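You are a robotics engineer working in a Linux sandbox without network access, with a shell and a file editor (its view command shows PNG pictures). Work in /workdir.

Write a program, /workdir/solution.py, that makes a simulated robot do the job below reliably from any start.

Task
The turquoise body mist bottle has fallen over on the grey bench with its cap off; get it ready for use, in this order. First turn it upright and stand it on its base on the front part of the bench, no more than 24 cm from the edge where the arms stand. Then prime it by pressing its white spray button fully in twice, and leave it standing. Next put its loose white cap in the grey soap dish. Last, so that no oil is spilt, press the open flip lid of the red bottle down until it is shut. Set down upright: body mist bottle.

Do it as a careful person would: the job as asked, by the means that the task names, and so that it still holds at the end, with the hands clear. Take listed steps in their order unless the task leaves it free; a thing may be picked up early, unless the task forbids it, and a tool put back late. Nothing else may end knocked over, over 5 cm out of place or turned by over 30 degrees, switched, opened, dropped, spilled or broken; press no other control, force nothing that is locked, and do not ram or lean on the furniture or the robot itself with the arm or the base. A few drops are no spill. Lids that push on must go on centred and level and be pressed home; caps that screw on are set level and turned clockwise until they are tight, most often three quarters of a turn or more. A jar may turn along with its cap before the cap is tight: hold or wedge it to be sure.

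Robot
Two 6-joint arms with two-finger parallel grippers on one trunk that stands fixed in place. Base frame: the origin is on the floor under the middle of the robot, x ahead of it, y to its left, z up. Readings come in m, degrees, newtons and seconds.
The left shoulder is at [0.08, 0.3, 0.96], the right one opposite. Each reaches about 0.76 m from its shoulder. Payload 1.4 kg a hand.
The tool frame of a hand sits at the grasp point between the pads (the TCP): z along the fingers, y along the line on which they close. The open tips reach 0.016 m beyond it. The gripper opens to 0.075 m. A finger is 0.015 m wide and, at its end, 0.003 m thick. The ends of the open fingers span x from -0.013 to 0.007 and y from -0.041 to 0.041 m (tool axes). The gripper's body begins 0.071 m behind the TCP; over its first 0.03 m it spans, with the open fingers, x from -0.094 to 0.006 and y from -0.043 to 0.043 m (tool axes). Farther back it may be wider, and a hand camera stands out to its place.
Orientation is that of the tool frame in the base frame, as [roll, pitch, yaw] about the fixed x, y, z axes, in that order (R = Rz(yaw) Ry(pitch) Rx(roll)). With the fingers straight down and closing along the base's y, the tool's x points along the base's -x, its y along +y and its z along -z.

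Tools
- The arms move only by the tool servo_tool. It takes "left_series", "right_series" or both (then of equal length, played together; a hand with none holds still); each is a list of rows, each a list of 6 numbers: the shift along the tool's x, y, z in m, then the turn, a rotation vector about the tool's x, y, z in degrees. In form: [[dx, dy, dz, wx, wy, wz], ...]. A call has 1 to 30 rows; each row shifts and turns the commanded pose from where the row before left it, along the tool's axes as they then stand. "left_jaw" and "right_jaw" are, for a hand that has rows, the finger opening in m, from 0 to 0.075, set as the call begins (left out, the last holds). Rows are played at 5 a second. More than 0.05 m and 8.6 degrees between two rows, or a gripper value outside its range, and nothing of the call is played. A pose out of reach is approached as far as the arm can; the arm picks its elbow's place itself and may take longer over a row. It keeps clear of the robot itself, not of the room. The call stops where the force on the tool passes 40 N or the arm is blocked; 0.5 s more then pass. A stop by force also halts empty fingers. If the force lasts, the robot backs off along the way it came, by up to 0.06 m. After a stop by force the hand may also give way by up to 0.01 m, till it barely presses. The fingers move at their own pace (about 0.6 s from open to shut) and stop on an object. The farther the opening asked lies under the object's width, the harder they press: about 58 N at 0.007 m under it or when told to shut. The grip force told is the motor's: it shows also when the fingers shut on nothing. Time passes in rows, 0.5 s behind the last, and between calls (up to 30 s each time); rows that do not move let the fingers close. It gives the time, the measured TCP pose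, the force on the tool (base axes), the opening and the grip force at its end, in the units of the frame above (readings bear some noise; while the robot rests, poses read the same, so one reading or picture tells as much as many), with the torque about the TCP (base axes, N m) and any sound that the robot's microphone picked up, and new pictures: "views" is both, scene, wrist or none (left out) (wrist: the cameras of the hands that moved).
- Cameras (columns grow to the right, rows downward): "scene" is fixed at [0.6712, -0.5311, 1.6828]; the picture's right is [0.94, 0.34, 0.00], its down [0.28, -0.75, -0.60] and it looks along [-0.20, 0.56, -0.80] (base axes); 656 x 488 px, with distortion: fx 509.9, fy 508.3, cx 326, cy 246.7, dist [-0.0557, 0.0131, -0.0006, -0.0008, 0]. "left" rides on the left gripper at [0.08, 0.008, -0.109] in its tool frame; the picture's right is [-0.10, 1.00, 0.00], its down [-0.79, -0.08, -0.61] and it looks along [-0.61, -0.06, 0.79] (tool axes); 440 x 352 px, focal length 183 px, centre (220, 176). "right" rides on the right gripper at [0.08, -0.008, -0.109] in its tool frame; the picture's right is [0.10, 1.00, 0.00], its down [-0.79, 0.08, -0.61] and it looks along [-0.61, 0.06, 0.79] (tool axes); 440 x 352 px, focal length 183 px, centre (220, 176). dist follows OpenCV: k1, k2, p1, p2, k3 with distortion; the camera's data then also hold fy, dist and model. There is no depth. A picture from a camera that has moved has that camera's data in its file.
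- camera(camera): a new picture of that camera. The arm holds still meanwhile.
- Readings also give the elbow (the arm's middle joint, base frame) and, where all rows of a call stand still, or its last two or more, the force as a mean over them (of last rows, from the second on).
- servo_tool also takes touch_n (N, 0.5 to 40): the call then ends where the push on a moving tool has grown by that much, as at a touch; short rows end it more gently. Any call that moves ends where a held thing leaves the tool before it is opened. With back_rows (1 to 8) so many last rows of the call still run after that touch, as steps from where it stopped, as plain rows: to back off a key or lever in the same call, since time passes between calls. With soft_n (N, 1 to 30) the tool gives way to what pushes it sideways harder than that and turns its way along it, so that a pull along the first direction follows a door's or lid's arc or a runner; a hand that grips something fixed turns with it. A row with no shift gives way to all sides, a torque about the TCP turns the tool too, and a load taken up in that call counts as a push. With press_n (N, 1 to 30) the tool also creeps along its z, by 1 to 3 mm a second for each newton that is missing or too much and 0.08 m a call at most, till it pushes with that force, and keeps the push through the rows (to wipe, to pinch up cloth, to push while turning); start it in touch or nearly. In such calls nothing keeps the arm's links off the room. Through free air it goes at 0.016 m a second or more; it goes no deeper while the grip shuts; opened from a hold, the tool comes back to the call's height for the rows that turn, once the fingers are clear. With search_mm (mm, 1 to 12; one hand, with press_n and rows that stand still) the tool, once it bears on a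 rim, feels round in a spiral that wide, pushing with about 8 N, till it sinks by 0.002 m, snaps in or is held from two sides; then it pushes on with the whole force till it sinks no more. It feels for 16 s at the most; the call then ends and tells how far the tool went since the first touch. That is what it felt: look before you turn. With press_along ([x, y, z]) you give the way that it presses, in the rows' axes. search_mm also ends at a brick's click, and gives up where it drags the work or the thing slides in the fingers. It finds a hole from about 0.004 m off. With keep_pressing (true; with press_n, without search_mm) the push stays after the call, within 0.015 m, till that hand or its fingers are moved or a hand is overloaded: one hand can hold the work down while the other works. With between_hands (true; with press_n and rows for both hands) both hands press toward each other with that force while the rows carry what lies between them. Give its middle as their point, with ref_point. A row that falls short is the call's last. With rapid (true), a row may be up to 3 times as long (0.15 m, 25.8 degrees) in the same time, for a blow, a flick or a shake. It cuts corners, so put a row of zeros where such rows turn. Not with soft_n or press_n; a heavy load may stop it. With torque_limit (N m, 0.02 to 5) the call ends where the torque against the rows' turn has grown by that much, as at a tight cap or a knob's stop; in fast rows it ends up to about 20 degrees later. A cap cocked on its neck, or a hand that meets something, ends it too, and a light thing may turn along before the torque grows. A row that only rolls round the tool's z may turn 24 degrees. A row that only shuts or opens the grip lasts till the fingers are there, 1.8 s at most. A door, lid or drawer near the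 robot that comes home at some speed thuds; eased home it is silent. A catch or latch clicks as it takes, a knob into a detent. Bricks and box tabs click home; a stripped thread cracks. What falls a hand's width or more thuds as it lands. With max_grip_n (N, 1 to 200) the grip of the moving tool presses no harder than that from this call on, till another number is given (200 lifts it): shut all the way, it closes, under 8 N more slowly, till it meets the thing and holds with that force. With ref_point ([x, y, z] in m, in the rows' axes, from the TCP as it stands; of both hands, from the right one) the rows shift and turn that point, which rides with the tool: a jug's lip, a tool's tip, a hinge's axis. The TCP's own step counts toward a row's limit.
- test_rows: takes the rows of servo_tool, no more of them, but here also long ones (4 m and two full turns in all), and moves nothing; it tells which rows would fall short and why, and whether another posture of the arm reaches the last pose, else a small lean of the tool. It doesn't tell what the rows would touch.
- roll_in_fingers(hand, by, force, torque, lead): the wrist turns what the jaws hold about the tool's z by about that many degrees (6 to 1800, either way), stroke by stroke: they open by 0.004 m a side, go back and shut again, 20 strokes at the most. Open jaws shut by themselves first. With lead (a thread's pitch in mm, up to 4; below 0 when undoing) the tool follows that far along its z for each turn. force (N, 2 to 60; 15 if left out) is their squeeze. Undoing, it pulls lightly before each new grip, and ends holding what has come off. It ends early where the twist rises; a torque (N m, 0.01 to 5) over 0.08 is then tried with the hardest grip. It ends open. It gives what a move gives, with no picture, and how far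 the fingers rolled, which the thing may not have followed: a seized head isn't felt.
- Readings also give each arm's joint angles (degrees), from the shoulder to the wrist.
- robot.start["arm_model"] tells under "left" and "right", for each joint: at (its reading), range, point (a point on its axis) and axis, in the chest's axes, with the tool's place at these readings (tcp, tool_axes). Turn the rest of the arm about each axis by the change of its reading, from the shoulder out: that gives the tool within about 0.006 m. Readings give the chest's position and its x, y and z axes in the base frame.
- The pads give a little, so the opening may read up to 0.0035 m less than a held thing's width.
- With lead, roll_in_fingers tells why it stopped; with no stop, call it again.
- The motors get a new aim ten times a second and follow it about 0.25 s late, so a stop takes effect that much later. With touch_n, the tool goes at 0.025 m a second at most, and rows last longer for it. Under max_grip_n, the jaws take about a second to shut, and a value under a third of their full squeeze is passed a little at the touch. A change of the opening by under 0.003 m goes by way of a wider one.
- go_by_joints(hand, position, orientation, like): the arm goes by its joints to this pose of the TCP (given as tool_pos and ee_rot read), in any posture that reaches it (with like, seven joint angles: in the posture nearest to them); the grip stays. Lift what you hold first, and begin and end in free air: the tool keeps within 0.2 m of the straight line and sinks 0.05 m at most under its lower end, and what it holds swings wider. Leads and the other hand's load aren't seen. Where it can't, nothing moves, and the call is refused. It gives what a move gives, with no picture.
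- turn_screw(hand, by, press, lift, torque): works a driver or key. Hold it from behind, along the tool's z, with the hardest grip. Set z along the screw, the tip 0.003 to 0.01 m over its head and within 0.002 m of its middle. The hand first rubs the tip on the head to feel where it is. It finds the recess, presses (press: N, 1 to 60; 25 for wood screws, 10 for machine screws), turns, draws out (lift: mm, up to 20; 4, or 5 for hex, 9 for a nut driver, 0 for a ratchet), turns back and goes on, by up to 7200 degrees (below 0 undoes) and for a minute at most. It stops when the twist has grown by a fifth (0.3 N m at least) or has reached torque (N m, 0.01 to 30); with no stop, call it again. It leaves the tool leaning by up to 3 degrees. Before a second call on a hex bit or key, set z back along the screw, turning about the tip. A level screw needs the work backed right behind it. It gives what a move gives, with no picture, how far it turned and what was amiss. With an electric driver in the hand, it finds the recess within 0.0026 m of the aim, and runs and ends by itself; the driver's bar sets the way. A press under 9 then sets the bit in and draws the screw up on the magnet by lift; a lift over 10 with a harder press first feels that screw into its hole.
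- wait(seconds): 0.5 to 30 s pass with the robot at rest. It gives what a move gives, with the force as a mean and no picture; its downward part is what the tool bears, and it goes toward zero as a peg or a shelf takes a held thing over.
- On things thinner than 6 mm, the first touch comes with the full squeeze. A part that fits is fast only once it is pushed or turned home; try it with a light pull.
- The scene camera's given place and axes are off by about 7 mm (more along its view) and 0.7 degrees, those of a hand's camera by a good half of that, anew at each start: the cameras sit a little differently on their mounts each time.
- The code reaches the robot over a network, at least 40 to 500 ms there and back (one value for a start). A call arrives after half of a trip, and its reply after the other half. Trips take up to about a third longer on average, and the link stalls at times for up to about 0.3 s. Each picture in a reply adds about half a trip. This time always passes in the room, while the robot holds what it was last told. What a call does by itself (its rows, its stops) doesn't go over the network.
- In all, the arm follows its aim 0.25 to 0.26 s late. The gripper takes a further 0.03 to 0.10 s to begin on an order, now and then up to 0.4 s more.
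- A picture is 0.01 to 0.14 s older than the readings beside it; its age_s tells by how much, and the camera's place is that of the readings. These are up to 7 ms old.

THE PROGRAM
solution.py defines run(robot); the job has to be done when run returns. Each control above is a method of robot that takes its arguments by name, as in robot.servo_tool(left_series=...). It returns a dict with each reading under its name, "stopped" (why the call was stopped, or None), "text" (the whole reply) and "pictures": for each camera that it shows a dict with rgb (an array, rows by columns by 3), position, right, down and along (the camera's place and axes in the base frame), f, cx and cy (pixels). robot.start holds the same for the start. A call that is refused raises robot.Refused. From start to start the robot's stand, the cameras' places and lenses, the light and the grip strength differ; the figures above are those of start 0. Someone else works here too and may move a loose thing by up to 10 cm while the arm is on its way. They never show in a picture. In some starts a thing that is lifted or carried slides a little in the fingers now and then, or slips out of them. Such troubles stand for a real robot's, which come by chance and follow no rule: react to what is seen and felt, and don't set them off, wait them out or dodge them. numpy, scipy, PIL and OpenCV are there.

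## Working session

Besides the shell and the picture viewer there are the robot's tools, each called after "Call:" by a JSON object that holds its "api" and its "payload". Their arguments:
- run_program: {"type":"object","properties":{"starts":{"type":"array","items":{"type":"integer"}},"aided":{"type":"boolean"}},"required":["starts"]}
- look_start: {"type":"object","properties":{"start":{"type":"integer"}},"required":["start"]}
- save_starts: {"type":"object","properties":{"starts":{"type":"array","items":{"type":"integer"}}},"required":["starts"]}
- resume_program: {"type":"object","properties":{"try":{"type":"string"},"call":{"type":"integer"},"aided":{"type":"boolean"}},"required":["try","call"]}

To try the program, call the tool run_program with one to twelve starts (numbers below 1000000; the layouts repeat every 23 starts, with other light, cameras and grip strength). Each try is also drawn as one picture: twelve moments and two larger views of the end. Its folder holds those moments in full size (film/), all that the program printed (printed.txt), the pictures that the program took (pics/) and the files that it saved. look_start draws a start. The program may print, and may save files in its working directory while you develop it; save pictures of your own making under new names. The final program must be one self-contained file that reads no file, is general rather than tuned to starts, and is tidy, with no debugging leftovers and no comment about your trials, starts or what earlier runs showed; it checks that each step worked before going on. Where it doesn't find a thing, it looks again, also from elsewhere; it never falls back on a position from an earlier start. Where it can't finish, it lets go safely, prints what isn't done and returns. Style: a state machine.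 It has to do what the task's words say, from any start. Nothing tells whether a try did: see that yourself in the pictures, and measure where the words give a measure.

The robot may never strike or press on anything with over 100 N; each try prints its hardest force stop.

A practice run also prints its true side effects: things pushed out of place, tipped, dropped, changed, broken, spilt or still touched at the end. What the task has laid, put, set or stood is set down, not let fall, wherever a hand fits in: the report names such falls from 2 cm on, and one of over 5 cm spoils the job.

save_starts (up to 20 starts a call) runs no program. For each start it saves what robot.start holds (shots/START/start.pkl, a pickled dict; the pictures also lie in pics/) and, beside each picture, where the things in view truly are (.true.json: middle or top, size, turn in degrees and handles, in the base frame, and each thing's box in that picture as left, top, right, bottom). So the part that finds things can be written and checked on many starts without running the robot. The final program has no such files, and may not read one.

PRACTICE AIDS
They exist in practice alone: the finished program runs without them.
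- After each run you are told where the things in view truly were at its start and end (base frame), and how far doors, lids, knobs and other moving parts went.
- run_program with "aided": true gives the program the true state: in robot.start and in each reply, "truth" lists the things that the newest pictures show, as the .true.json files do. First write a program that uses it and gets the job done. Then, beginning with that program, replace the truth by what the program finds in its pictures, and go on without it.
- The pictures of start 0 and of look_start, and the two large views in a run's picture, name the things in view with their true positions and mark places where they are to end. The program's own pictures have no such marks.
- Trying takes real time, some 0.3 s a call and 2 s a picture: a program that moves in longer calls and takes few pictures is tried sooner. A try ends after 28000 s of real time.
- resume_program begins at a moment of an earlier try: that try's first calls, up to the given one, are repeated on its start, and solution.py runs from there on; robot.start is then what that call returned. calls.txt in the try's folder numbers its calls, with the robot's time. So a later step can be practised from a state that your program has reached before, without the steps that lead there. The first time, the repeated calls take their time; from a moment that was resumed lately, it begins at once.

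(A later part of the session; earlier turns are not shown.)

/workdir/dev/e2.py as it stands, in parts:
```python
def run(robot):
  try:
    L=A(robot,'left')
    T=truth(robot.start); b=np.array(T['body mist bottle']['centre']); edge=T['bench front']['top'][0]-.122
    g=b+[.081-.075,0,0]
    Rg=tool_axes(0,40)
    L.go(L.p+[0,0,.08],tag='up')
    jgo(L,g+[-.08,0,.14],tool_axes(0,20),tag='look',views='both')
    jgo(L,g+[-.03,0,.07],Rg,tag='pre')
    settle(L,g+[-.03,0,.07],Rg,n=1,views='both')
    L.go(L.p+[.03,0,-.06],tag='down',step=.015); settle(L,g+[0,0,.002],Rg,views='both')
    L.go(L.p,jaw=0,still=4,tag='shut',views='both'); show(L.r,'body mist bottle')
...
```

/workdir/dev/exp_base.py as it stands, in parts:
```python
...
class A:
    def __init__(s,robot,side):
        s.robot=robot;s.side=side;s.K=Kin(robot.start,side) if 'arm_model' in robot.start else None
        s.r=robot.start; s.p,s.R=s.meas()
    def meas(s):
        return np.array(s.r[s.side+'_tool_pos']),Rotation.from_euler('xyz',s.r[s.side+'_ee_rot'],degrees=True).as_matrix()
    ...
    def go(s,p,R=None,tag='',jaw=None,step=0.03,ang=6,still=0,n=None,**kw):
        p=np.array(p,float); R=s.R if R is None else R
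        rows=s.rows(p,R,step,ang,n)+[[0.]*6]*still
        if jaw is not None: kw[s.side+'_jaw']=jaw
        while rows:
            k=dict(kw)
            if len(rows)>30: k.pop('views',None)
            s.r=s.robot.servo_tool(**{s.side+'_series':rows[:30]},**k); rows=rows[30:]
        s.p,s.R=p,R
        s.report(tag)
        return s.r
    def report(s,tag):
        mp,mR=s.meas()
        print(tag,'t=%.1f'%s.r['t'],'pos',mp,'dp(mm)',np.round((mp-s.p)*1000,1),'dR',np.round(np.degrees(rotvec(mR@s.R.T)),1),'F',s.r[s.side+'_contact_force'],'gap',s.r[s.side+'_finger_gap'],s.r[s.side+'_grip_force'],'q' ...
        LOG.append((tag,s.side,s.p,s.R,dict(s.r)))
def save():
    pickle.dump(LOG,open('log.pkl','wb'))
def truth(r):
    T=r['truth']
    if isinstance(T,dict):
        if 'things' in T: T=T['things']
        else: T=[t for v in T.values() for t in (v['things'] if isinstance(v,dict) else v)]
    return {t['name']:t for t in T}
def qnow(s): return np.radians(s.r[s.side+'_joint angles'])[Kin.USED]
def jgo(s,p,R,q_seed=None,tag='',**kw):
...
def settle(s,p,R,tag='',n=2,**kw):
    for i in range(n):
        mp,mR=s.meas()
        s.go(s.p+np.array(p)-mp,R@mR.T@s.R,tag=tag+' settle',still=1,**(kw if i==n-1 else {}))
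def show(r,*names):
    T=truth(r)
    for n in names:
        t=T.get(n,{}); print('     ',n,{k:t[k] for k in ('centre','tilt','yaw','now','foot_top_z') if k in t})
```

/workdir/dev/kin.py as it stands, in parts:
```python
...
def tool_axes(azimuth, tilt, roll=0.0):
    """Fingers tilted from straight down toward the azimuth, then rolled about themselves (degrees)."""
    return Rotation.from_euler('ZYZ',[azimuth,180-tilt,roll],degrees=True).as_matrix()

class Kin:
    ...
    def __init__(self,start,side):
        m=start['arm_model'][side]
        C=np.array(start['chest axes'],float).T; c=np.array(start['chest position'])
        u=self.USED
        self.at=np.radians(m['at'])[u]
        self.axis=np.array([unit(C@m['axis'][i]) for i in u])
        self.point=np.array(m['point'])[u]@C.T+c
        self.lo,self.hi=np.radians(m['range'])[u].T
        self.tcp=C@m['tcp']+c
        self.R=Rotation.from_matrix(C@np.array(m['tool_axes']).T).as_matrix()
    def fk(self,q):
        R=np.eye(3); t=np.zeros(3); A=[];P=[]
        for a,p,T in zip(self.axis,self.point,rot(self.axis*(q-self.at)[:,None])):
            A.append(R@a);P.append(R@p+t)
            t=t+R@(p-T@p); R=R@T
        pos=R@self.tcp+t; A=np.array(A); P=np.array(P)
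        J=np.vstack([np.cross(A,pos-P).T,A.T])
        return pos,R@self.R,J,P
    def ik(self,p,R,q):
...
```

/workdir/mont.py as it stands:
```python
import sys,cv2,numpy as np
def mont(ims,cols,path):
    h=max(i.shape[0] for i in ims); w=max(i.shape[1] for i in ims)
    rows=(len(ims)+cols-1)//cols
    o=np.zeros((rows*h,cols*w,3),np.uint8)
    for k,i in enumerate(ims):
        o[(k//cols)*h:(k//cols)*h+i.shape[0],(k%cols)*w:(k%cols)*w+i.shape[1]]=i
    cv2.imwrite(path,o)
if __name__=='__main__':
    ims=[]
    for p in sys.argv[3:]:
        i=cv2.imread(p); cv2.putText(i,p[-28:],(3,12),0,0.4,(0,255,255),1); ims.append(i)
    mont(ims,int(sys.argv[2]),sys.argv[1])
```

```bash
cd /workdir/runs/004_start0; sed -e 's/ q \[.*//' -e "s/body mist //; s/'//g" printed.txt | head -78 | cut -c1-140; python3 ../../mont.py ../../tmp/a.png 4 $(ls pics/*left.png | sed -n '2,17p')
```

```text
up t=1.2 pos [0.3957 0.2996 0.9595] dp(mm) [-1.4  0.1 -5.8] dR [0. 1. 0.] F [-3.2, -1.1, -2.2] gap 0.0749 0.1
look t=3.2 pos [0.4733 0.1808 1.0137] dp(mm) [-1.7  0.8  1.7] dR [-0.2  0.1 -0.4] F [-9.8, 2.8, -4.8] gap 0.0749 0.1
pre t=6.5 pos [0.5246 0.18   0.9369] dp(mm) [-0.4  0.  -5.1] dR [-0.2  1.  -0. ] F [7.2, -2.2, 0.6] gap 0.0749 0.2
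 settle t=7.5 pos [0.5257 0.1802 0.9431] dp(mm) [ 0.3  0.2 -4. ] dR [-0.2  0.7  0.2] F [4.7, -1.3, 0.9] gap 0.0749 0.1
down t=9.2 pos [0.5526 0.1795 0.889 ] dp(mm) [-2.8 -0.5  1.9] dR [0.1 0.2 0.2] F [-7.0, 1.1, 0.8] gap 0.0749 0.1
 settle t=10.2 pos [0.5563 0.1796 0.8762] dp(mm) [-1.5 -0.9  4.1] dR [ 0.1 -0.3  0. ] F [-2.6, 0.4, 1.1] gap 0.0749 0.0
 settle t=11.2 pos [0.5564 0.1797 0.875 ] dp(mm) [-0.1 -1.2  5.1] dR [ 0.1 -0.7 -0. ] F [-1.8, 0.6, 0.8] gap 0.0749 0.1
shut t=13.2 pos [0.5566 0.18   0.8751] dp(mm) [ 0.1 -0.9  5.2] dR [-0.1 -0.5 -0.2] F [-3.5, 0.1, 1.2] gap 0.0442 58.0
      bottle {centre: [0.549, 0.18, 0.872], tilt: 90, yaw: -90.0, foot_top_z: [0.846, 0.898]}
lift t=14.7 pos [0.5491 0.1825 0.9014] dp(mm) [ -7.4   1.6 -18.5] dR [ 0.6  2.6 -0.2] F [2.1, -1.3, -3.7] gap 0.0442 58.0
      bottle {centre: [0.541, 0.182, 0.898], tilt: 87, yaw: -91.0, foot_top_z: [0.867, 0.929]}
lift t=16.3 pos [0.5508 0.1825 0.9504] dp(mm) [ -5.7   1.6 -19.5] dR [ 0.7  2.8 -0.1] F [-0.6, -0.4, -4.2] gap 0.0442 58.3
turn t=21.1 pos [0.5436 0.2217 0.9583] dp(mm) [-2.4  1.7 -6.7] dR [ 2.   0.3 -0.3] F [0.1, -0.8, -0.7] gap 0.0442 57.8
      bottle {centre: [0.545, 0.223, 0.966], tilt: 2, yaw: 2.0, foot_top_z: [0.884, 1.048]}
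 settle t=22.2 pos [0.547  0.22   0.9477] dp(mm) [-1.4  1.7 -4. ] dR [ 2.   0.2 -0.4] F [-2.8, -1.0, 0.4] gap 0.0442 57.6
 settle t=23.2 pos [0.5458 0.2198 0.9421] dp(mm) [-1.6  1.5 -6.9] dR [ 1.9  0.5 -0.1] F [0.2, 0.2, -0.1] gap 0.0442 57.9
      bottle {centre: [0.548, 0.222, 0.95], tilt: 1, yaw: 3.0, foot_top_z: [0.868, 1.032]}
lower t=24.6 pos [0.5455 0.2199 0.9388] dp(mm) [-1.9  1.6 -6.2] dR [ 1.9  0.7 -0.1] F [-3.1, -0.9, -2.4] gap 0.0442 58.0
      bottle {centre: [0.547, 0.222, 0.947], tilt: 2, yaw: 3.0, foot_top_z: [0.865, 1.028]}
lower t=25.8 pos [0.5464 0.2196 0.9366] dp(mm) [-1.   1.3 -4.4] dR [ 1.9  0.5 -0.2] F [-2.6, -0.8, 0.7] gap 0.0442 58.3
      bottle {centre: [0.548, 0.222, 0.944], tilt: 1, yaw: 3.0, foot_top_z: [0.863, 1.026]}
lower t=27.0 pos [0.5464 0.22   0.9331] dp(mm) [-1.   1.7 -3.9] dR [ 1.9  0.5 -0.1] F [0.4, 0.2, -0.4] gap 0.0442 57.6
      bottle {centre: [0.548, 0.222, 0.941], tilt: 1, yaw: 3.0, foot_top_z: [0.859, 1.023]}
lower t=28.2 pos [0.5469 0.2201 0.9291] dp(mm) [-0.5  1.8 -3.9] dR [ 1.9  0.5 -0.1] F [0.3, -0.1, 0.6] gap 0.0442 57.6
      bottle {centre: [0.549, 0.222, 0.937], tilt: 1, yaw: 3.0, foot_top_z: [0.855, 1.019]}
lower t=29.4 pos [0.5466 0.22   0.9253] dp(mm) [-0.8  1.7 -3.7] dR [ 2.   0.4 -0.1] F [0.6, -0.5, 0.7] gap 0.0442 57.4
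      bottle {centre: [0.549, 0.222, 0.933], tilt: 1, yaw: 3.0, foot_top_z: [0.851, 1.015]}
lower t=30.6 pos [0.5471 0.2198 0.9234] dp(mm) [-0.3  1.5 -1.6] dR [ 1.7  0.3 -0.1] F [-0.5, 0.8, 0.9] gap 0.0442 57.7
      bottle {centre: [0.549, 0.222, 0.931], tilt: 1, yaw: 3.0, foot_top_z: [0.85, 1.013]}
lower t=31.9 pos [0.5476 0.2196 0.9231] dp(mm) [0.2 1.3 2.1] dR [ 1.4 -0.1 -0. ] F [-2.1, -0.5, 1.9] gap 0.0442 57.9
      bottle {centre: [0.549, 0.221, 0.931], tilt: 1, yaw: 3.0, foot_top_z: [0.85, 1.013]}
lower t=33.1 pos [0.5482 0.2192 0.9232] dp(mm) [0.8 0.9 6.2] dR [ 0.8 -0.5 -0.1] F [1.0, 1.1, 2.3] gap 0.0442 57.7
      bottle {centre: [0.55, 0.221, 0.932], tilt: 2, yaw: 3.0, foot_top_z: [0.85, 1.013]}
lower t=34.3 pos [0.548 0.219 0.923] dp(mm) [ 0.6  0.7 10. ] dR [ 0.3 -0.6 -0. ] F [0.6, 0.4, 3.0] gap 0.0442 58.1
      bottle {centre: [0.55, 0.222, 0.932], tilt: 2, yaw: 3.0, foot_top_z: [0.85, 1.014]}
lower t=35.5 pos [0.5484 0.2182 0.9231] dp(mm) [ 1.  -0.1 14.1] dR [-0.2 -0.9 -0.2] F [-0.6, 1.3, 4.2] gap 0.0442 58.3
      bottle {centre: [0.55, 0.222, 0.932], tilt: 3, yaw: 3.0, foot_top_z: [0.85, 1.014]}
open t=37.7 pos [0.5481 0.2185 0.9236] dp(mm) [ 0.7  0.2 14.6] dR [-0.2 -0.9 -0.1] F [0.6, -0.4, -0.1] gap 0.0749 0.1
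      bottle {centre: [0.551, 0.218, 0.931], tilt: 0, yaw: 3.0, foot_top_z: [0.85, 1.012]}
back t=39.1 pos [0.5349 0.2708 0.9754] dp(mm) [-0.9 -1.4  3.3] dR [-0.1 -0.5 -0.1] F [-6.6, -4.8, -0.9] gap 0.0749 0.1
      bottle {centre: [0.551, 0.218, 0.931], tilt: 0, yaw: 3.0, foot_top_z: [0.85, 1.012]}
      spray button {centre: [0.551, 0.218, 1.024], now: -0.0}
back t=40.4 pos [0.4889 0.3011 1.0192] dp(mm) [ 3.1 -1.1 -2.9] dR [-0.4  0.1 -0. ] F [7.6, 5.3, 1.2] gap 0.0749 0.1
prepress t=46.0 pos [0.4238 0.2397 1.0102] dp(mm) [ 1.   0.3 -0.8] dR [-0.1  0.4 -0.1] F [4.8, -0.7, 1.7] gap 0.0 43.1
prepress t=48.0 pos [0.4999 0.2274 1.0569] dp(mm) [-1.8  1.2 -4.1] dR [ 0.1  0.8 -0.1] F [-4.5, 1.4, -1.6] gap 0.0 42.9
 settle t=49.5 pos [0.5577 0.2179 1.0524] dp(mm) [-3.   2.4 -2.7] dR [ 0.2  0.6 -0.1] F [-3.8, 1.5, -0.4] gap 0.0 42.7
 settle t=50.5 pos [0.559  0.2168 1.0514] dp(mm) [-2.9  2.5 -2.3] dR [ 0.2  0.4 -0.2] F [-3.5, 1.2, -1.1] gap 0.0 43.3
press t=51.8 pos [0.5608 0.216  1.0507] dp(mm) [-1.1  1.7  1. ] dR [ 0.2 -0.  -0.3] F [-1.1, 1.2, -0.2] gap 0.0 43.0
      bottle {centre: [0.551, 0.218, 0.931], tilt: 0, yaw: 3.0, foot_top_z: [0.85, 1.012]}
      spray button {centre: [0.551, 0.218, 1.024], now: -0.0}
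press t=53.0 pos [0.5622 0.2151 1.0506] dp(mm) [0.3 0.8 4.9] dR [ 0.1 -0.5 -0.3] F [-0.6, -0.5, 2.8] gap 0.0 42.8
      bottle {centre: [0.551, 0.218, 0.931], tilt: 0, yaw: 3.0, foot_top_z: [0.85, 1.012]}
      spray button {centre: [0.551, 0.218, 1.024], now: -0.0}
press t=54.3 pos [0.5622 0.2155 1.0469] dp(mm) [0.3 1.2 5.2] dR [ 0.1 -0.5 -0.3] F [0.5, 0.5, 2.1] gap 0.0 43.0
      bottle {centre: [0.551, 0.218, 0.931], tilt: 0, yaw: 3.0, foot_top_z: [0.85, 1.012]}
      spray button {centre: [0.551, 0.218, 1.024], now: -0.0}
press t=55.5 pos [0.5625 0.2152 1.0429] dp(mm) [0.6 0.9 5.2] dR [ 0.1 -0.5 -0.3] F [0.0, 0.3, 2.6] gap 0.0 43.0
      bottle {centre: [0.551, 0.218, 0.931], tilt: 0, yaw: 3.0, foot_top_z: [0.85, 1.012]}
      spray button {centre: [0.551, 0.218, 1.024], now: -0.0}
press t=56.7 pos [0.5624 0.2148 1.039 ] dp(mm) [0.5 0.5 5.3] dR [ 0.1 -0.5 -0.3] F [-0.1, -0.4, 2.2] gap 0.0 43.0
      bottle {centre: [0.551, 0.218, 0.931], tilt: 0, yaw: 3.0, foot_top_z: [0.85, 1.012]}
      spray button {centre: [0.551, 0.218, 1.024], now: -0.0}
press t=58.0 pos [0.5633 0.2144 1.039 ] dp(mm) [1.4 0.1 9.3] dR [-0.  -1.1 -0.3] F [-0.5, 0.4, 2.7] gap 0.0 43.0
      bottle {centre: [0.551, 0.218, 0.931], tilt: 0, yaw: 3.0, foot_top_z: [0.85, 1.012]}
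      spray button {centre: [0.551, 0.218, 1.024], now: -0.0}
press t=59.2 pos [0.5642 0.2142 1.0388] dp(mm) [ 2.3 -0.1 13.1] dR [-0.1 -1.8 -0.3] F [0.3, 0.1, 3.2] gap 0.0 42.8
      bottle {centre: [0.551, 0.218, 0.931], tilt: 0, yaw: 3.0, foot_top_z: [0.85, 1.012]}
      spray button {centre: [0.551, 0.218, 1.024], now: -0.0}
press t=60.4 pos [0.5644 0.215  1.0386] dp(mm) [ 2.5  0.7 16.9] dR [-0.3 -2.6 -0.2] F [-0.6, -0.4, 4.2] gap 0.0 43.1
      bottle {centre: [0.551, 0.218, 0.931], tilt: 0, yaw: 3.0, foot_top_z: [0.85, 1.012]}
      spray button {centre: [0.552, 0.217, 1.024], now: -0.0}
press t=61.6 pos [0.5653 0.2139 1.0388] dp(mm) [ 3.4 -0.4 21.1] dR [-0.4 -3.4 -0.3] F [-0.2, 0.8, 3.6] gap 0.0 43.1
      bottle {centre: [0.552, 0.218, 0.931], tilt: 1, yaw: 3.0, foot_top_z: [0.85, 1.013]}
      spray button {centre: [0.553, 0.217, 1.024], now: -0.0}
press t=62.9 pos [0.5658 0.2138 1.0388] dp(mm) [ 3.9 -0.5 25.1] dR [-0.5 -4.1 -0.3] F [0.1, 0.0, 3.4] gap 0.0 43.5
      bottle {centre: [0.552, 0.217, 0.931], tilt: 1, yaw: 3.0, foot_top_z: [0.85, 1.013]}
      spray button {centre: [0.554, 0.217, 1.024], now: -0.0}
press t=64.2 pos [0.5663 0.2141 1.0388] dp(mm) [ 4.4 -0.2 29.1] dR [-0.6 -4.9 -0.3] F [-0.9, 0.4, 4.4] gap 0.0 42.9
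```

View /workdir/tmp/a.png

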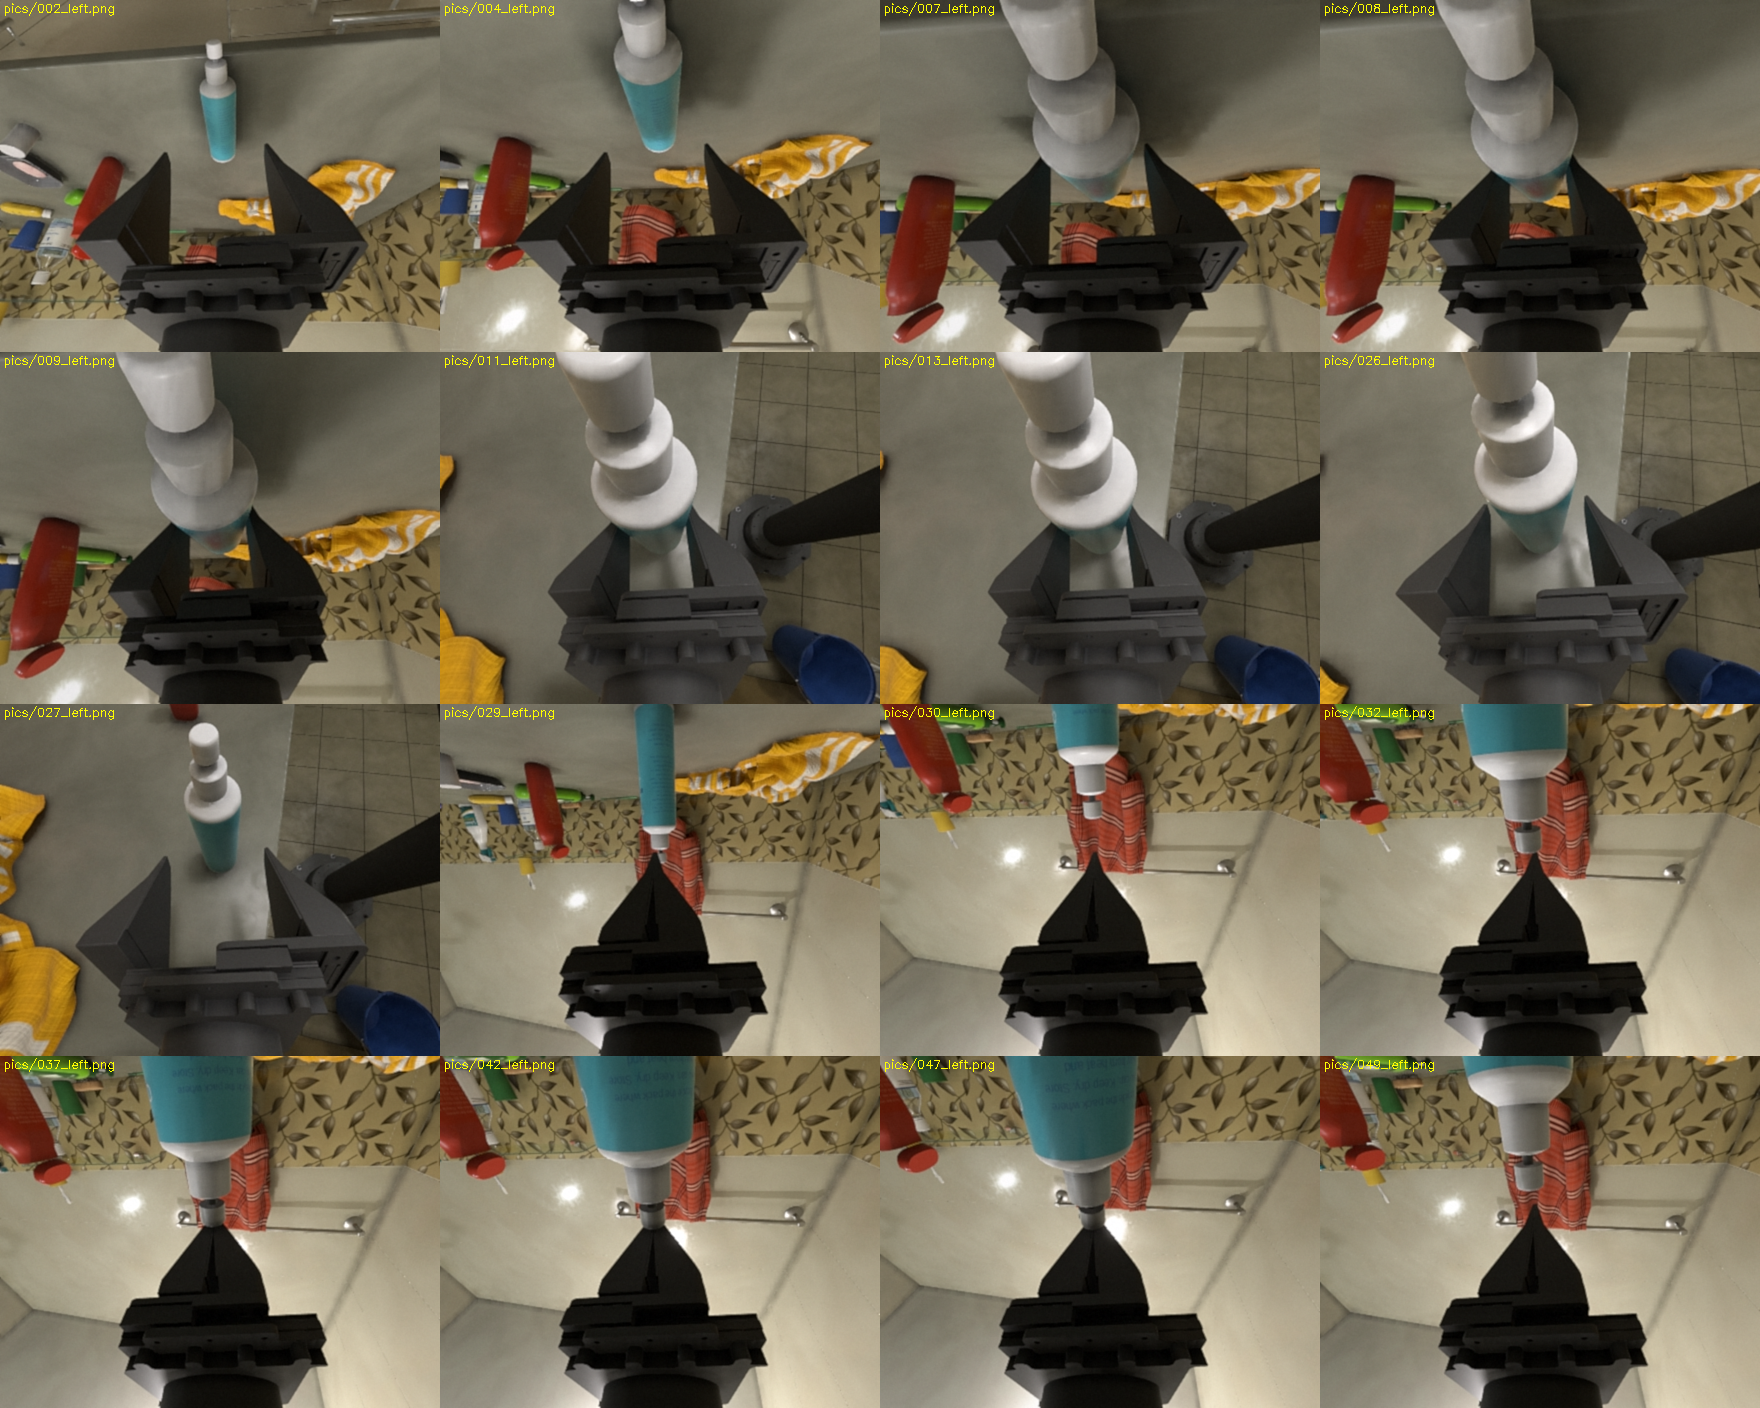

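```bash
cd /workdir/dev; cat > a3.py <<'E'
from kin import *
import pickle,sys
np.set_printoptions(precision=2,suppress=True,linewidth=160)
st=pickle.load(open('../shots/0/start.pkl','rb'))
K=Kin(st,'left')
LOG=pickle.load(open(sys.argv[1]+'/log.pkl','rb'))
D=[];Tq=[]
for tag,side,p,R,r in LOG:
    q=np.radians(r[side+'_joint angles'])[Kin.USED]
    qc,e=K.ik(p,R,q)
    pos,Rq,J,_=K.fk(q)
    tau=J.T@np.r_[r[side+'_contact_force'],r[side+'_torque']]
    D.append(q-qc);Tq.append(tau)
    if len(D)%2:print(tag[:8].ljust(8),np.degrees(q-qc),tau,(pos-r[side+'_tool_pos'])*1000)
D=np.array(D);Tq=np.array(Tq)
for j in range(6):
    A=np.c_[D[:,j],np.ones(len(D))]; c=np.linalg.lstsq(A,Tq[:,j],rcond=None)[0]; print(j,c,np.std(A@c-Tq[:,j]))
E
python3 a3.py ../runs/004_start0
```

```text
up       [-0.07  0.62  0.65 -0.28  0.   -0.07] [ 0.33  0.64  1.16  0.6  -0.18  0.09] [-0.1   0.38 -0.23]
pre      [-0.14  0.79 -0.27  0.41 -0.35  0.19] [ 0.14 -0.39 -2.17 -1.63 -0.11  0.13] [-0.08  0.13 -0.5 ]
down     [ 0.17 -0.52  0.26  0.5   0.24  0.24] [ 0.27  0.2   1.91  1.48 -0.01 -0.05] [ 0.09  0.22 -0.09]
 settle  [ 0.26 -0.77  0.27 -0.14  0.33 -0.02] [-0.14 -0.18  0.35  0.35  0.1   0.  ] [-0.05 -0.21  0.18]
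lift     [-0.04  1.28  1.13  0.25 -0.07 -0.02] [ 0.35  1.55  0.51 -0.23 -0.13  0.08] [0.15 0.55 0.09]
turn     [ 0.05 -0.07  0.39  0.16  1.91 -0.57] [ 0.41  0.29  0.17 -0.01  0.16 -0.04] [0.1  0.05 0.24]
 settle  [ 0.12 -0.01  0.38  0.03  2.   -0.21] [-0.13  0.03 -0.03 -0.04  0.1   0.01] [-0.13 -0.25 -0.21]
lower    [ 0.12  0.02 -0.25  0.63  2.   -0.2 ] [ 0.62 -0.21  0.41  0.42 -0.08 -0.11] [-0.04  0.06 -0.22]
lower    [ 0.02  0.1  -0.51  0.8   2.   -0.2 ] [ 0.   -0.25 -0.19 -0.02 -0.02  0.04] [ 0.08  0.48 -0.26]
lower    [ 0.02 -0.16 -0.5   0.75  1.7  -0.2 ] [-0.36 -0.35 -0.12  0.08  0.08  0.01] [0.18 0.44 0.22]
lower    [ 0.02 -0.66 -0.71  0.97  0.7  -0.21] [-0.63 -1.01 -0.77 -0.13 -0.09  0.11] [-0.23 -0.11 -0.02]
lower    [-0.08 -1.21 -0.86  1.36 -0.3  -0.21] [-0.6  -1.78 -0.9   0.08 -0.33  0.05] [-0.16  0.55 -0.38]
back     [ 0.1  -0.69  0.62 -0.42 -0.26  0.04] [ 2.44  0.25  1.46  1.05 -0.   -0.33] [ 0.09  0.1  -0.13]
prepress [-0.29  0.4  -0.49  0.48 -0.5  -0.  ] [-0.02 -0.22 -1.57 -0.83 -0.02  0.06] [-0.03 -0.03  0.46]
 settle  [-0.39 -0.51  0.71  0.49 -0.61 -0.14] [-0.39 -0.11  0.93  0.41  0.1  -0.02] [-0.16 -0.1  -0.78]
press    [-0.35 -0.39  0.13  0.15 -0.59 -0.22] [-0.48  0.03  0.36  0.17  0.13 -0.02] [0.15 0.03 0.65]
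press    [-0.25 -0.44 -0.36  0.29 -0.49 -0.22] [-0.25 -0.94 -0.98 -0.47  0.06 -0.06] [-0.01 -0.29  0.22]
press    [-0.25 -0.34 -0.3   0.13 -0.39 -0.22] [ 0.23 -1.02 -0.94 -0.46 -0.09 -0.02] [ 0.04  0.67 -0.56]
press    [-0.15 -0.61 -0.68 -0.62 -0.39 -0.22] [-0.05 -1.43 -1.39 -0.66 -0.01  0.01] [-0.19  0.1   0.06]
press    [-0.15 -0.84 -0.82 -1.75 -0.39 -0.22] [-0.39 -1.67 -1.44 -0.72  0.13 -0.02] [ 0.02  0.17 -0.23]
press    [-0.15 -1.23 -1.   -2.68 -0.39 -0.22] [-0.1  -2.13 -1.69 -0.9   0.01 -0.05] [ 0.03 -0.2   0.38]
press    [-0.15 -1.48 -1.23 -3.7  -0.29 -0.22] [-0.42 -2.18 -1.92 -0.97  0.11 -0.04] [-0.06  0.55  0.03]
press    [-0.15 -1.7  -1.3  -5.02 -0.29 -0.22] [-0.6  -2.37 -1.8  -1.    0.17 -0.08] [-0.13  0.48 -0.22]
up       [-0.15  0.54  0.58 -0.53 -0.29 -0.12] [-0.03  1.81  0.97  0.48 -0.   -0.03] [0.36 0.26 0.49]
0 [32.49  0.04] 0.5735496586507192
1 [69.66 -0.07] 0.751265155166912
2 [91.28  0.07] 0.7999049501606107
3 [14.17 -0.04] 0.6890071420039376
4 [ 1.42 -0.02] 0.12988163954621923
5 [9.63 0.02] 0.08520179186714144
```

```bash
cd /workdir/dev; python3 - <<'E'
import pickle
st=pickle.load(open('../shots/0/start.pkl','rb'))
open('model.py','w').write('MODEL='+repr({k:st[k] for k in ('arm_model','chest axes','chest position')})+'\n')
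E
sed -i "s/s.K=Kin(robot.start,side) if 'arm_model' in robot.start else None/s.K=Kin(MODEL,side)/" exp_base.py
sed -n 26,36p ../runs/004_start0/calls.txt
cat > e3.py <<'E'
KP=np.array([80,80,80,10,10,10.])
def run(robot):
  try:
    print(robot.start.keys())
    L=A(robot,'left')
    L.go(L.p+[0.004,0,0.],tag='x')
    for i in range(3): L.go(L.p+[0,0,-.005],tag='press',still=1)
    q0=qnow(L); p0,R0,J,_=L.K.fk(q0)
    for F in list(range(2,26,2))+[15,8,0]:
        qc=q0+J.T@np.array([0,0,-F,0,0,0.])/KP
        p,R,_,_=L.K.fk(qc)
        L.go(p,R,tag='F%d'%F,still=1,views='both' if F in(14,24) else 'none'); show(L.r,'body mist bottle','body mist spray button')
        if L.r['stopped']: print(L.r['text']); break
        if truth(L.r)['body mist bottle']['tilt']>6: break
    L.go(p0+[0,0,.03],R0,tag='up',step=.01,views='both'); show(L.r,'body mist bottle','body mist spray button')
  finally:
    save()
E
cat kin.py model.py exp_base.py e3.py > ../solution.py
```

```text
26 40.4 s servo_tool
27 46.0 s servo_tool
28 48.0 s servo_tool
29 49.5 s servo_tool
30 50.5 s servo_tool
31 51.8 s servo_tool
32 53.0 s servo_tool
33 54.3 s servo_tool
34 55.5 s servo_tool
35 56.7 s servo_tool
36 58.0 s servo_tool
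```

Call:
{"api": "resume_program", "payload": {"try": "004_start0", "call": 30, "aided": true}}

```text
start 0: the program ran to its end; ended at 64 s after 10 calls; force stops 0; side effects: body mist button was pressed out of turn; picture: runs/005_start0/film.png
truly, at the start (base frame, m): body mist bottle middle [0.549, 0.18, 0.872], turned -90.0 degrees; bench front top [0.598, -0.05, 0.85], turned -180.0 degrees; body mist spray button middle [0.456, 0.18, 0.872], slid to -0.0 (shut 0.0, open 0.005); spray cap middle [0.57, -0.16, 0.874], turned -180.0 degrees; soap dish middle [0.67, -0.25, 0.862], turned -180.0 degrees; hair oil flip lid middle [0.67, -0.047, 1.031], turned to 60.0 degrees (shut 0.0, open 150.0); soap sliver middle [0.67, -0.25, 0.863], turned -174.0 degrees; hair oil bottle middle [0.67, -0.06, 0.932], turned 0.0 degrees; top bench drawer middle [0.727, 0.452, 0.729], slid to -0.0 (shut 0.0, open 0.475); rolled towel middle [0.619, -0.385, 0.513], turned -87.0 degrees
truly, at the end (base frame, m): body mist bottle middle [0.551, 0.218, 0.931], turned 3.0 degrees; bench front top [0.598, -0.05, 0.85], turned -180.0 degrees; body mist spray button middle [0.551, 0.218, 1.024], slid to -0.0 (shut 0.0, open 0.005); spray cap middle [0.57, -0.16, 0.874], turned -180.0 degrees; soap dish middle [0.67, -0.25, 0.862], turned -180.0 degrees; hair oil flip lid middle [0.67, -0.047, 1.031], turned to 60.0 degrees (shut 0.0, open 150.0); soap sliver middle [0.67, -0.25, 0.863], turned -174.0 degrees; hair oil bottle middle [0.67, -0.06, 0.932], turned 0.0 degrees; rolled towel middle [0.619, -0.385, 0.513], turned -87.0 degrees
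truly, parts that move: body mist spray button slides from 0 (shut) to 5 (open) mm: -0 at the start, -0 to 1.7 on the way, -0 at the end; hair oil flip lid turns from 0 (shut) to 150 (open) degrees: 60 at the start, 60 to 60 on the way, 60 at the end; top bench drawer slides from 0 (shut) to 475 (open) mm: -0 at the start, -0 to -0 on the way, -0 at the end; second bench drawer slides from 0 (shut) to 475 (open) mm: 0 at the start, 0 to 0 on the way, 0 at the end
85, 1.012]}
      body mist spray button {'centre': [0.551, 0.218, 1.024], 'now': -0.0}
F6 t=57.6 pos [0.5665 0.2144 1.0353] dp(mm) [17.  -3.5 57.5] dR [ -1.9 -10.4   0.1] F [-2.2, 0.8, 4.1] gap 0.0 43.0 q [9.6, 7.9, 0.0, 124.0, -36.3, 90.0, 0.1] 
      body mist bottle {'centre': [0.551, 0.218, 0.931], 'tilt': 0, 'yaw': 3.0, 'foot_top_z': [0.85, 1.012]}
      body mist spray button {'centre': [0.551, 0.218, 1.023], 'now': 0.0007}
F8 t=58.6 pos [0.5662 0.2144 1.0336] dp(mm) [24.9 -4.9 76.7] dR [ -2.5 -14.1   0.1] F [-1.2, 0.2, 7.0] gap 0.0 42.7 q [9.6, 8.0, 0.0, 124.0, -36.1, 90.1, 0.1] 
      body mist bottle {'centre': [0.551, 0.218, 0.931], 'tilt': 0, 'yaw': 3.0, 'foot_top_z': [0.85, 1.012]}
      body mist spray button {'centre': [0.551, 0.218, 1.022], 'now': 0.0017}
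F10 t=60.1 pos [0.5695 0.2147 1.0442] dp(mm) [ 37.6  -6.2 107.5] dR [ -3.7 -20.6   0.2] F [-0.5, 0.2, 0.6] gap 0.0 42.9 q [9.5, 8.0, 0.0, 123.9, -38.5, 90.1, 0.2] stopped in row 2 (left hand): the arm was blocked (hand on something outside); the commanded pose is now the measured one
      body mist bottle {'centre': [0.551, 0.218, 0.931], 'tilt': 0, 'yaw': 3.0, 'foot_top_z': [0.85, 1.012]}
      body mist spray button {'centre': [0.551, 0.217, 1.024], 'now': -0.0}
t: 60.1
left_tool_pos: [0.5695, 0.2147, 1.0442]
left_ee_rot: [-177.2, 86.6, 173.4]
left_contact_force: [-0.5, 0.2, 0.6]
left_torque: [-0.01, -0.13, -0.01]
left_finger_gap: 0.0
left_grip_force: 42.9
left_joint angles: [9.5, 8.0, 0.0, 123.9, -38.5, 90.1, 0.2]
left_elbow: [0.1159, 0.291, 1.2209]
right_tool_pos: [0.3963, -0.2977, 0.8842]
right_ee_rot: [179.6, -0.2, -179.4]
right_contact_force: [-0.2, -0.2, 0.3]
right_torque: [0.01, -0.01, 0.02]
right_finger_gap: 0.0749
right_grip_force: 0.0
right_joint angles: [0.3, 26.8, 0.0, 93.4, 60.0, 89.6, -0.3]
right_elbow: [0.1991, -0.299, 1.1962]
left joints allow a turn about the tool's z of: [110.0, -110.0]
chest position: [0.0, 0.0, 0.96]
chest axes: [[1.0, 0.0, 0.0], [0.0, 1.0, 0.0], [0.0, 0.0, 1.0]]
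heard: click
stops so far: 1
stopped in row 2 (left hand): the arm was blocked (hand on something outside); the commanded pose is now the measured one
up t=63.7 pos [0.5603 0.2162 1.1593] dp(mm) [-6.4  1.1 85.6] dR [ -3.1 -16.    0.3] F [0.2, 0.4, -2.4] gap 0.0 43.7 q [9.6, 0.3, 0.0, 120.2, -42.9, 90.2, 0.3] 
      body mist bottle {'centre': [0.551, 0.218, 0.931], 'tilt': 0, 'yaw': 3.0, 'foot_top_z': [0.85, 1.012]}
      body mist spray button {'centre': [0.551, 0.218, 1.024], 'now': -0.0}
```

```bash
cd /workdir/dev; python3 - <<'E'
s=open('exp_base.py').read()
s=s.replace("'q',s.r[s.side+'_joint angles'],","s.r.get('heard',''),")
s=s.replace("        s.p,s.R=p,R\n        s.report(tag)\n","        s.p,s.R=p,R\n        s.report(tag)\n        if s.r['stopped']: s.p,s.R=s.meas()\n")
s+='''
KP=np.array([80,80,80,10,10,10.])
def brief(r):
    T=truth(r); b=T['body mist bottle']; print('      bottle',b['centre'],b['tilt'],'btn',T.get('body mist spray button',{}).get('now'))
'''
open('exp_base.py','w').write(s)
E
cat > e3.py <<'E'
def run(robot):
  try:
    L=A(robot,'left')
    bt=np.array([.551,.218,1.031]); az=np.degrees(np.arctan2(bt[1]-.3,bt[0]-.06)); d=np.array([np.cos(np.radians(az)),np.sin(np.radians(az)),0])
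    for th,over in ((45,.002),(45,.002)):
        R=tool_axes(az,th); P=bt+d*over-R@[.005,0,.016]
        L.go(L.p+[0,0,.02],tag='up')
        jgo(L,P+[0,0,.025],R); settle(L,P+[0,0,.012],R,views='both')
        for i in range(4): L.go(L.p+[0,0,-.004],tag='press',still=1)
        q0=qnow(L); p0,R0,J,_=L.K.fk(q0)
        for F in list(range(2,22,1)):
            qc=q0+J.T@np.array([0,0,-F,0,0,0.])/KP
            p,R,_,_=L.K.fk(qc)
            L.go(p,R,tag='F%d'%F,still=1,views='both' if F in(6,14) else 'none'); brief(L.r)
            if L.r['stopped']: break
            if truth(L.r)['body mist bottle']['tilt']>6: break
        L.go(p0+[0,0,.02],R0,tag='up',step=.01,views='both'); brief(L.r)
  finally:
    save()
E
cat kin.py model.py exp_base.py e3.py > ../solution.py
```

```text
(no output)
```

Call:
{"api": "resume_program", "payload": {"try": "004_start0", "call": 30, "aided": true}}

```text
start 0: the program ran to its end; ended at 107 s after 50 calls; force stops 0; side effects: none; picture: runs/006_start0/film.png
truly, at the start (base frame, m): body mist bottle middle [0.549, 0.18, 0.872], turned -90.0 degrees; bench front top [0.598, -0.05, 0.85], turned -180.0 degrees; body mist spray button middle [0.456, 0.18, 0.872], slid to -0.0 (shut 0.0, open 0.005); spray cap middle [0.57, -0.16, 0.874], turned -180.0 degrees; soap dish middle [0.67, -0.25, 0.862], turned -180.0 degrees; hair oil flip lid middle [0.67, -0.047, 1.031], turned to 60.0 degrees (shut 0.0, open 150.0); soap sliver middle [0.67, -0.25, 0.863], turned -174.0 degrees; hair oil bottle middle [0.67, -0.06, 0.932], turned 0.0 degrees; top bench drawer middle [0.727, 0.452, 0.729], slid to -0.0 (shut 0.0, open 0.475); rolled towel middle [0.619, -0.385, 0.513], turned -87.0 degrees
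truly, at the end (base frame, m): body mist bottle middle [0.55, 0.218, 0.931], turned 3.0 degrees; bench front top [0.598, -0.05, 0.85], turned -180.0 degrees; body mist spray button middle [0.55, 0.218, 1.024], slid to -0.0 (shut 0.0, open 0.005); spray cap middle [0.57, -0.16, 0.874], turned -180.0 degrees; soap dish middle [0.67, -0.25, 0.862], turned -180.0 degrees; hair oil flip lid middle [0.67, -0.047, 1.031], turned to 60.0 degrees (shut 0.0, open 150.0); soap sliver middle [0.67, -0.25, 0.863], turned -174.0 degrees; hair oil bottle middle [0.67, -0.06, 0.932], turned 0.0 degrees; rolled towel middle [0.619, -0.385, 0.513], turned -87.0 degrees
truly, parts that move: body mist spray button slides from 0 (shut) to 5 (open) mm: -0 at the start, -0 to 5 on the way, -0 at the end; hair oil flip lid turns from 0 (shut) to 150 (open) degrees: 60 at the start, 60 to 60 on the way, 60 at the end; top bench drawer slides from 0 (shut) to 475 (open) mm: -0 at the start, -0 to -0 on the way, -0 at the end
0.0 43.0  
      bottle [0.55, 0.218, 0.931] 0 btn -0.0
F3 t=92.8 pos [0.5455 0.2187 1.0462] dp(mm) [ 7.8 -2.3 18.3] dR [-0.8 -3.7 -0.1] F [3.3, -1.4, 5.2] gap 0.0 43.0  
      bottle [0.55, 0.218, 0.931] 0 btn 0.0001
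F4 t=93.8 pos [0.5451 0.2187 1.0452] dp(mm) [10.9 -2.9 23.7] dR [-0.9 -5.  -0.3] F [2.8, -0.7, 5.6] gap 0.0 43.5  
      bottle [0.55, 0.218, 0.931] 0 btn 0.0008
F5 t=94.8 pos [0.5426 0.2191 1.0448] dp(mm) [12.  -3.1 29.5] dR [-1.  -5.8 -0.2] F [1.3, -0.9, 7.1] gap 0.0 43.1  
      bottle [0.549, 0.218, 0.931] 1 btn 0.0012
F6 t=95.9 pos [0.5424 0.2193 1.0441] dp(mm) [15.5 -3.5 34.9] dR [-1.3 -7.1 -0.2] F [0.9, -0.9, 7.3] gap 0.0 43.1  
      bottle [0.549, 0.218, 0.931] 1 btn 0.0017
F7 t=97.0 pos [0.5422 0.2193 1.0429] dp(mm) [19.1 -4.1 39.7] dR [-1.6 -8.5 -0.2] F [2.8, -1.0, 8.5] gap 0.0 43.0 click 
      bottle [0.549, 0.218, 0.931] 1 btn 0.0025
F8 t=98.0 pos [0.5412 0.2194 1.0416] dp(mm) [21.9 -4.6 44.3] dR [-1.8 -9.7 -0.2] F [-1.9, -0.3, 5.9] gap 0.0 42.6  
      bottle [0.549, 0.218, 0.931] 1 btn 0.0029
F9 t=99.0 pos [0.5409 0.2194 1.0412] dp(mm) [25.6 -5.3 49.6] dR [ -2.  -11.   -0.2] F [2.0, -0.8, 9.7] gap 0.0 42.8  
      bottle [0.549, 0.218, 0.931] 1 btn 0.0033
F10 t=100.0 pos [0.5405 0.2192 1.0401] dp(mm) [29.3 -6.2 54.1] dR [ -2.2 -12.3  -0.2] F [0.7, -0.4, 10.4] gap 0.0 43.1  
      bottle [0.549, 0.218, 0.931] 1 btn 0.0037
F11 t=101.0 pos [0.5403 0.2185 1.0392] dp(mm) [33.3 -7.5 58.7] dR [ -2.5 -13.7  -0.3] F [1.1, -0.1, 10.3] gap 0.0 42.6  
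      bottle [0.549, 0.218, 0.931] 1 btn 0.0043
F12 t=102.0 pos [0.5388 0.2194 1.0386] dp(mm) [36.  -7.3 63.4] dR [ -2.7 -14.6  -0.3] F [1.8, 0.3, 11.8] gap 0.0 42.8  
      bottle [0.548, 0.218, 0.931] 2 btn 0.0048
F13 t=103.1 pos [0.5399 0.2189 1.0381] dp(mm) [41.4 -8.6 68.1] dR [ -2.9 -16.2  -0.2] F [2.0, -0.6, 13.0] gap 0.0 43.3  
      bottle [0.549, 0.218, 0.931] 1 btn 0.005
F14 t=104.1 pos [0.5399 0.2188 1.0377] dp(mm) [45.8 -9.4 72.8] dR [ -3.1 -17.7  -0.3] F [-0.4, 0.4, 12.9] gap 0.0 43.2  
      bottle [0.549, 0.218, 0.931] 1 btn 0.005
F15 t=105.7 pos [0.5519 0.2173 1.0513] dp(mm) [ 62.3 -11.6  91.3] dR [ -4.  -23.1  -0.3] F [0.5, -0.3, 2.1] gap 0.0 43.4  stopped in row 2 (left hand): the arm was blocked (hand on something outside); the commanded pose is now the measured one
      bottle [0.55, 0.218, 0.931] 0 btn -0.0
up t=106.7 pos [0.5351 0.2196 1.0552] dp(mm) [-12.3   0.2 -12.5] dR [ 0.5  3.7 -0.2] F [-9.2, 1.2, -5.9] gap 0.0 42.6  
      bottle [0.55, 0.218, 0.931] 0 btn -0.0
```

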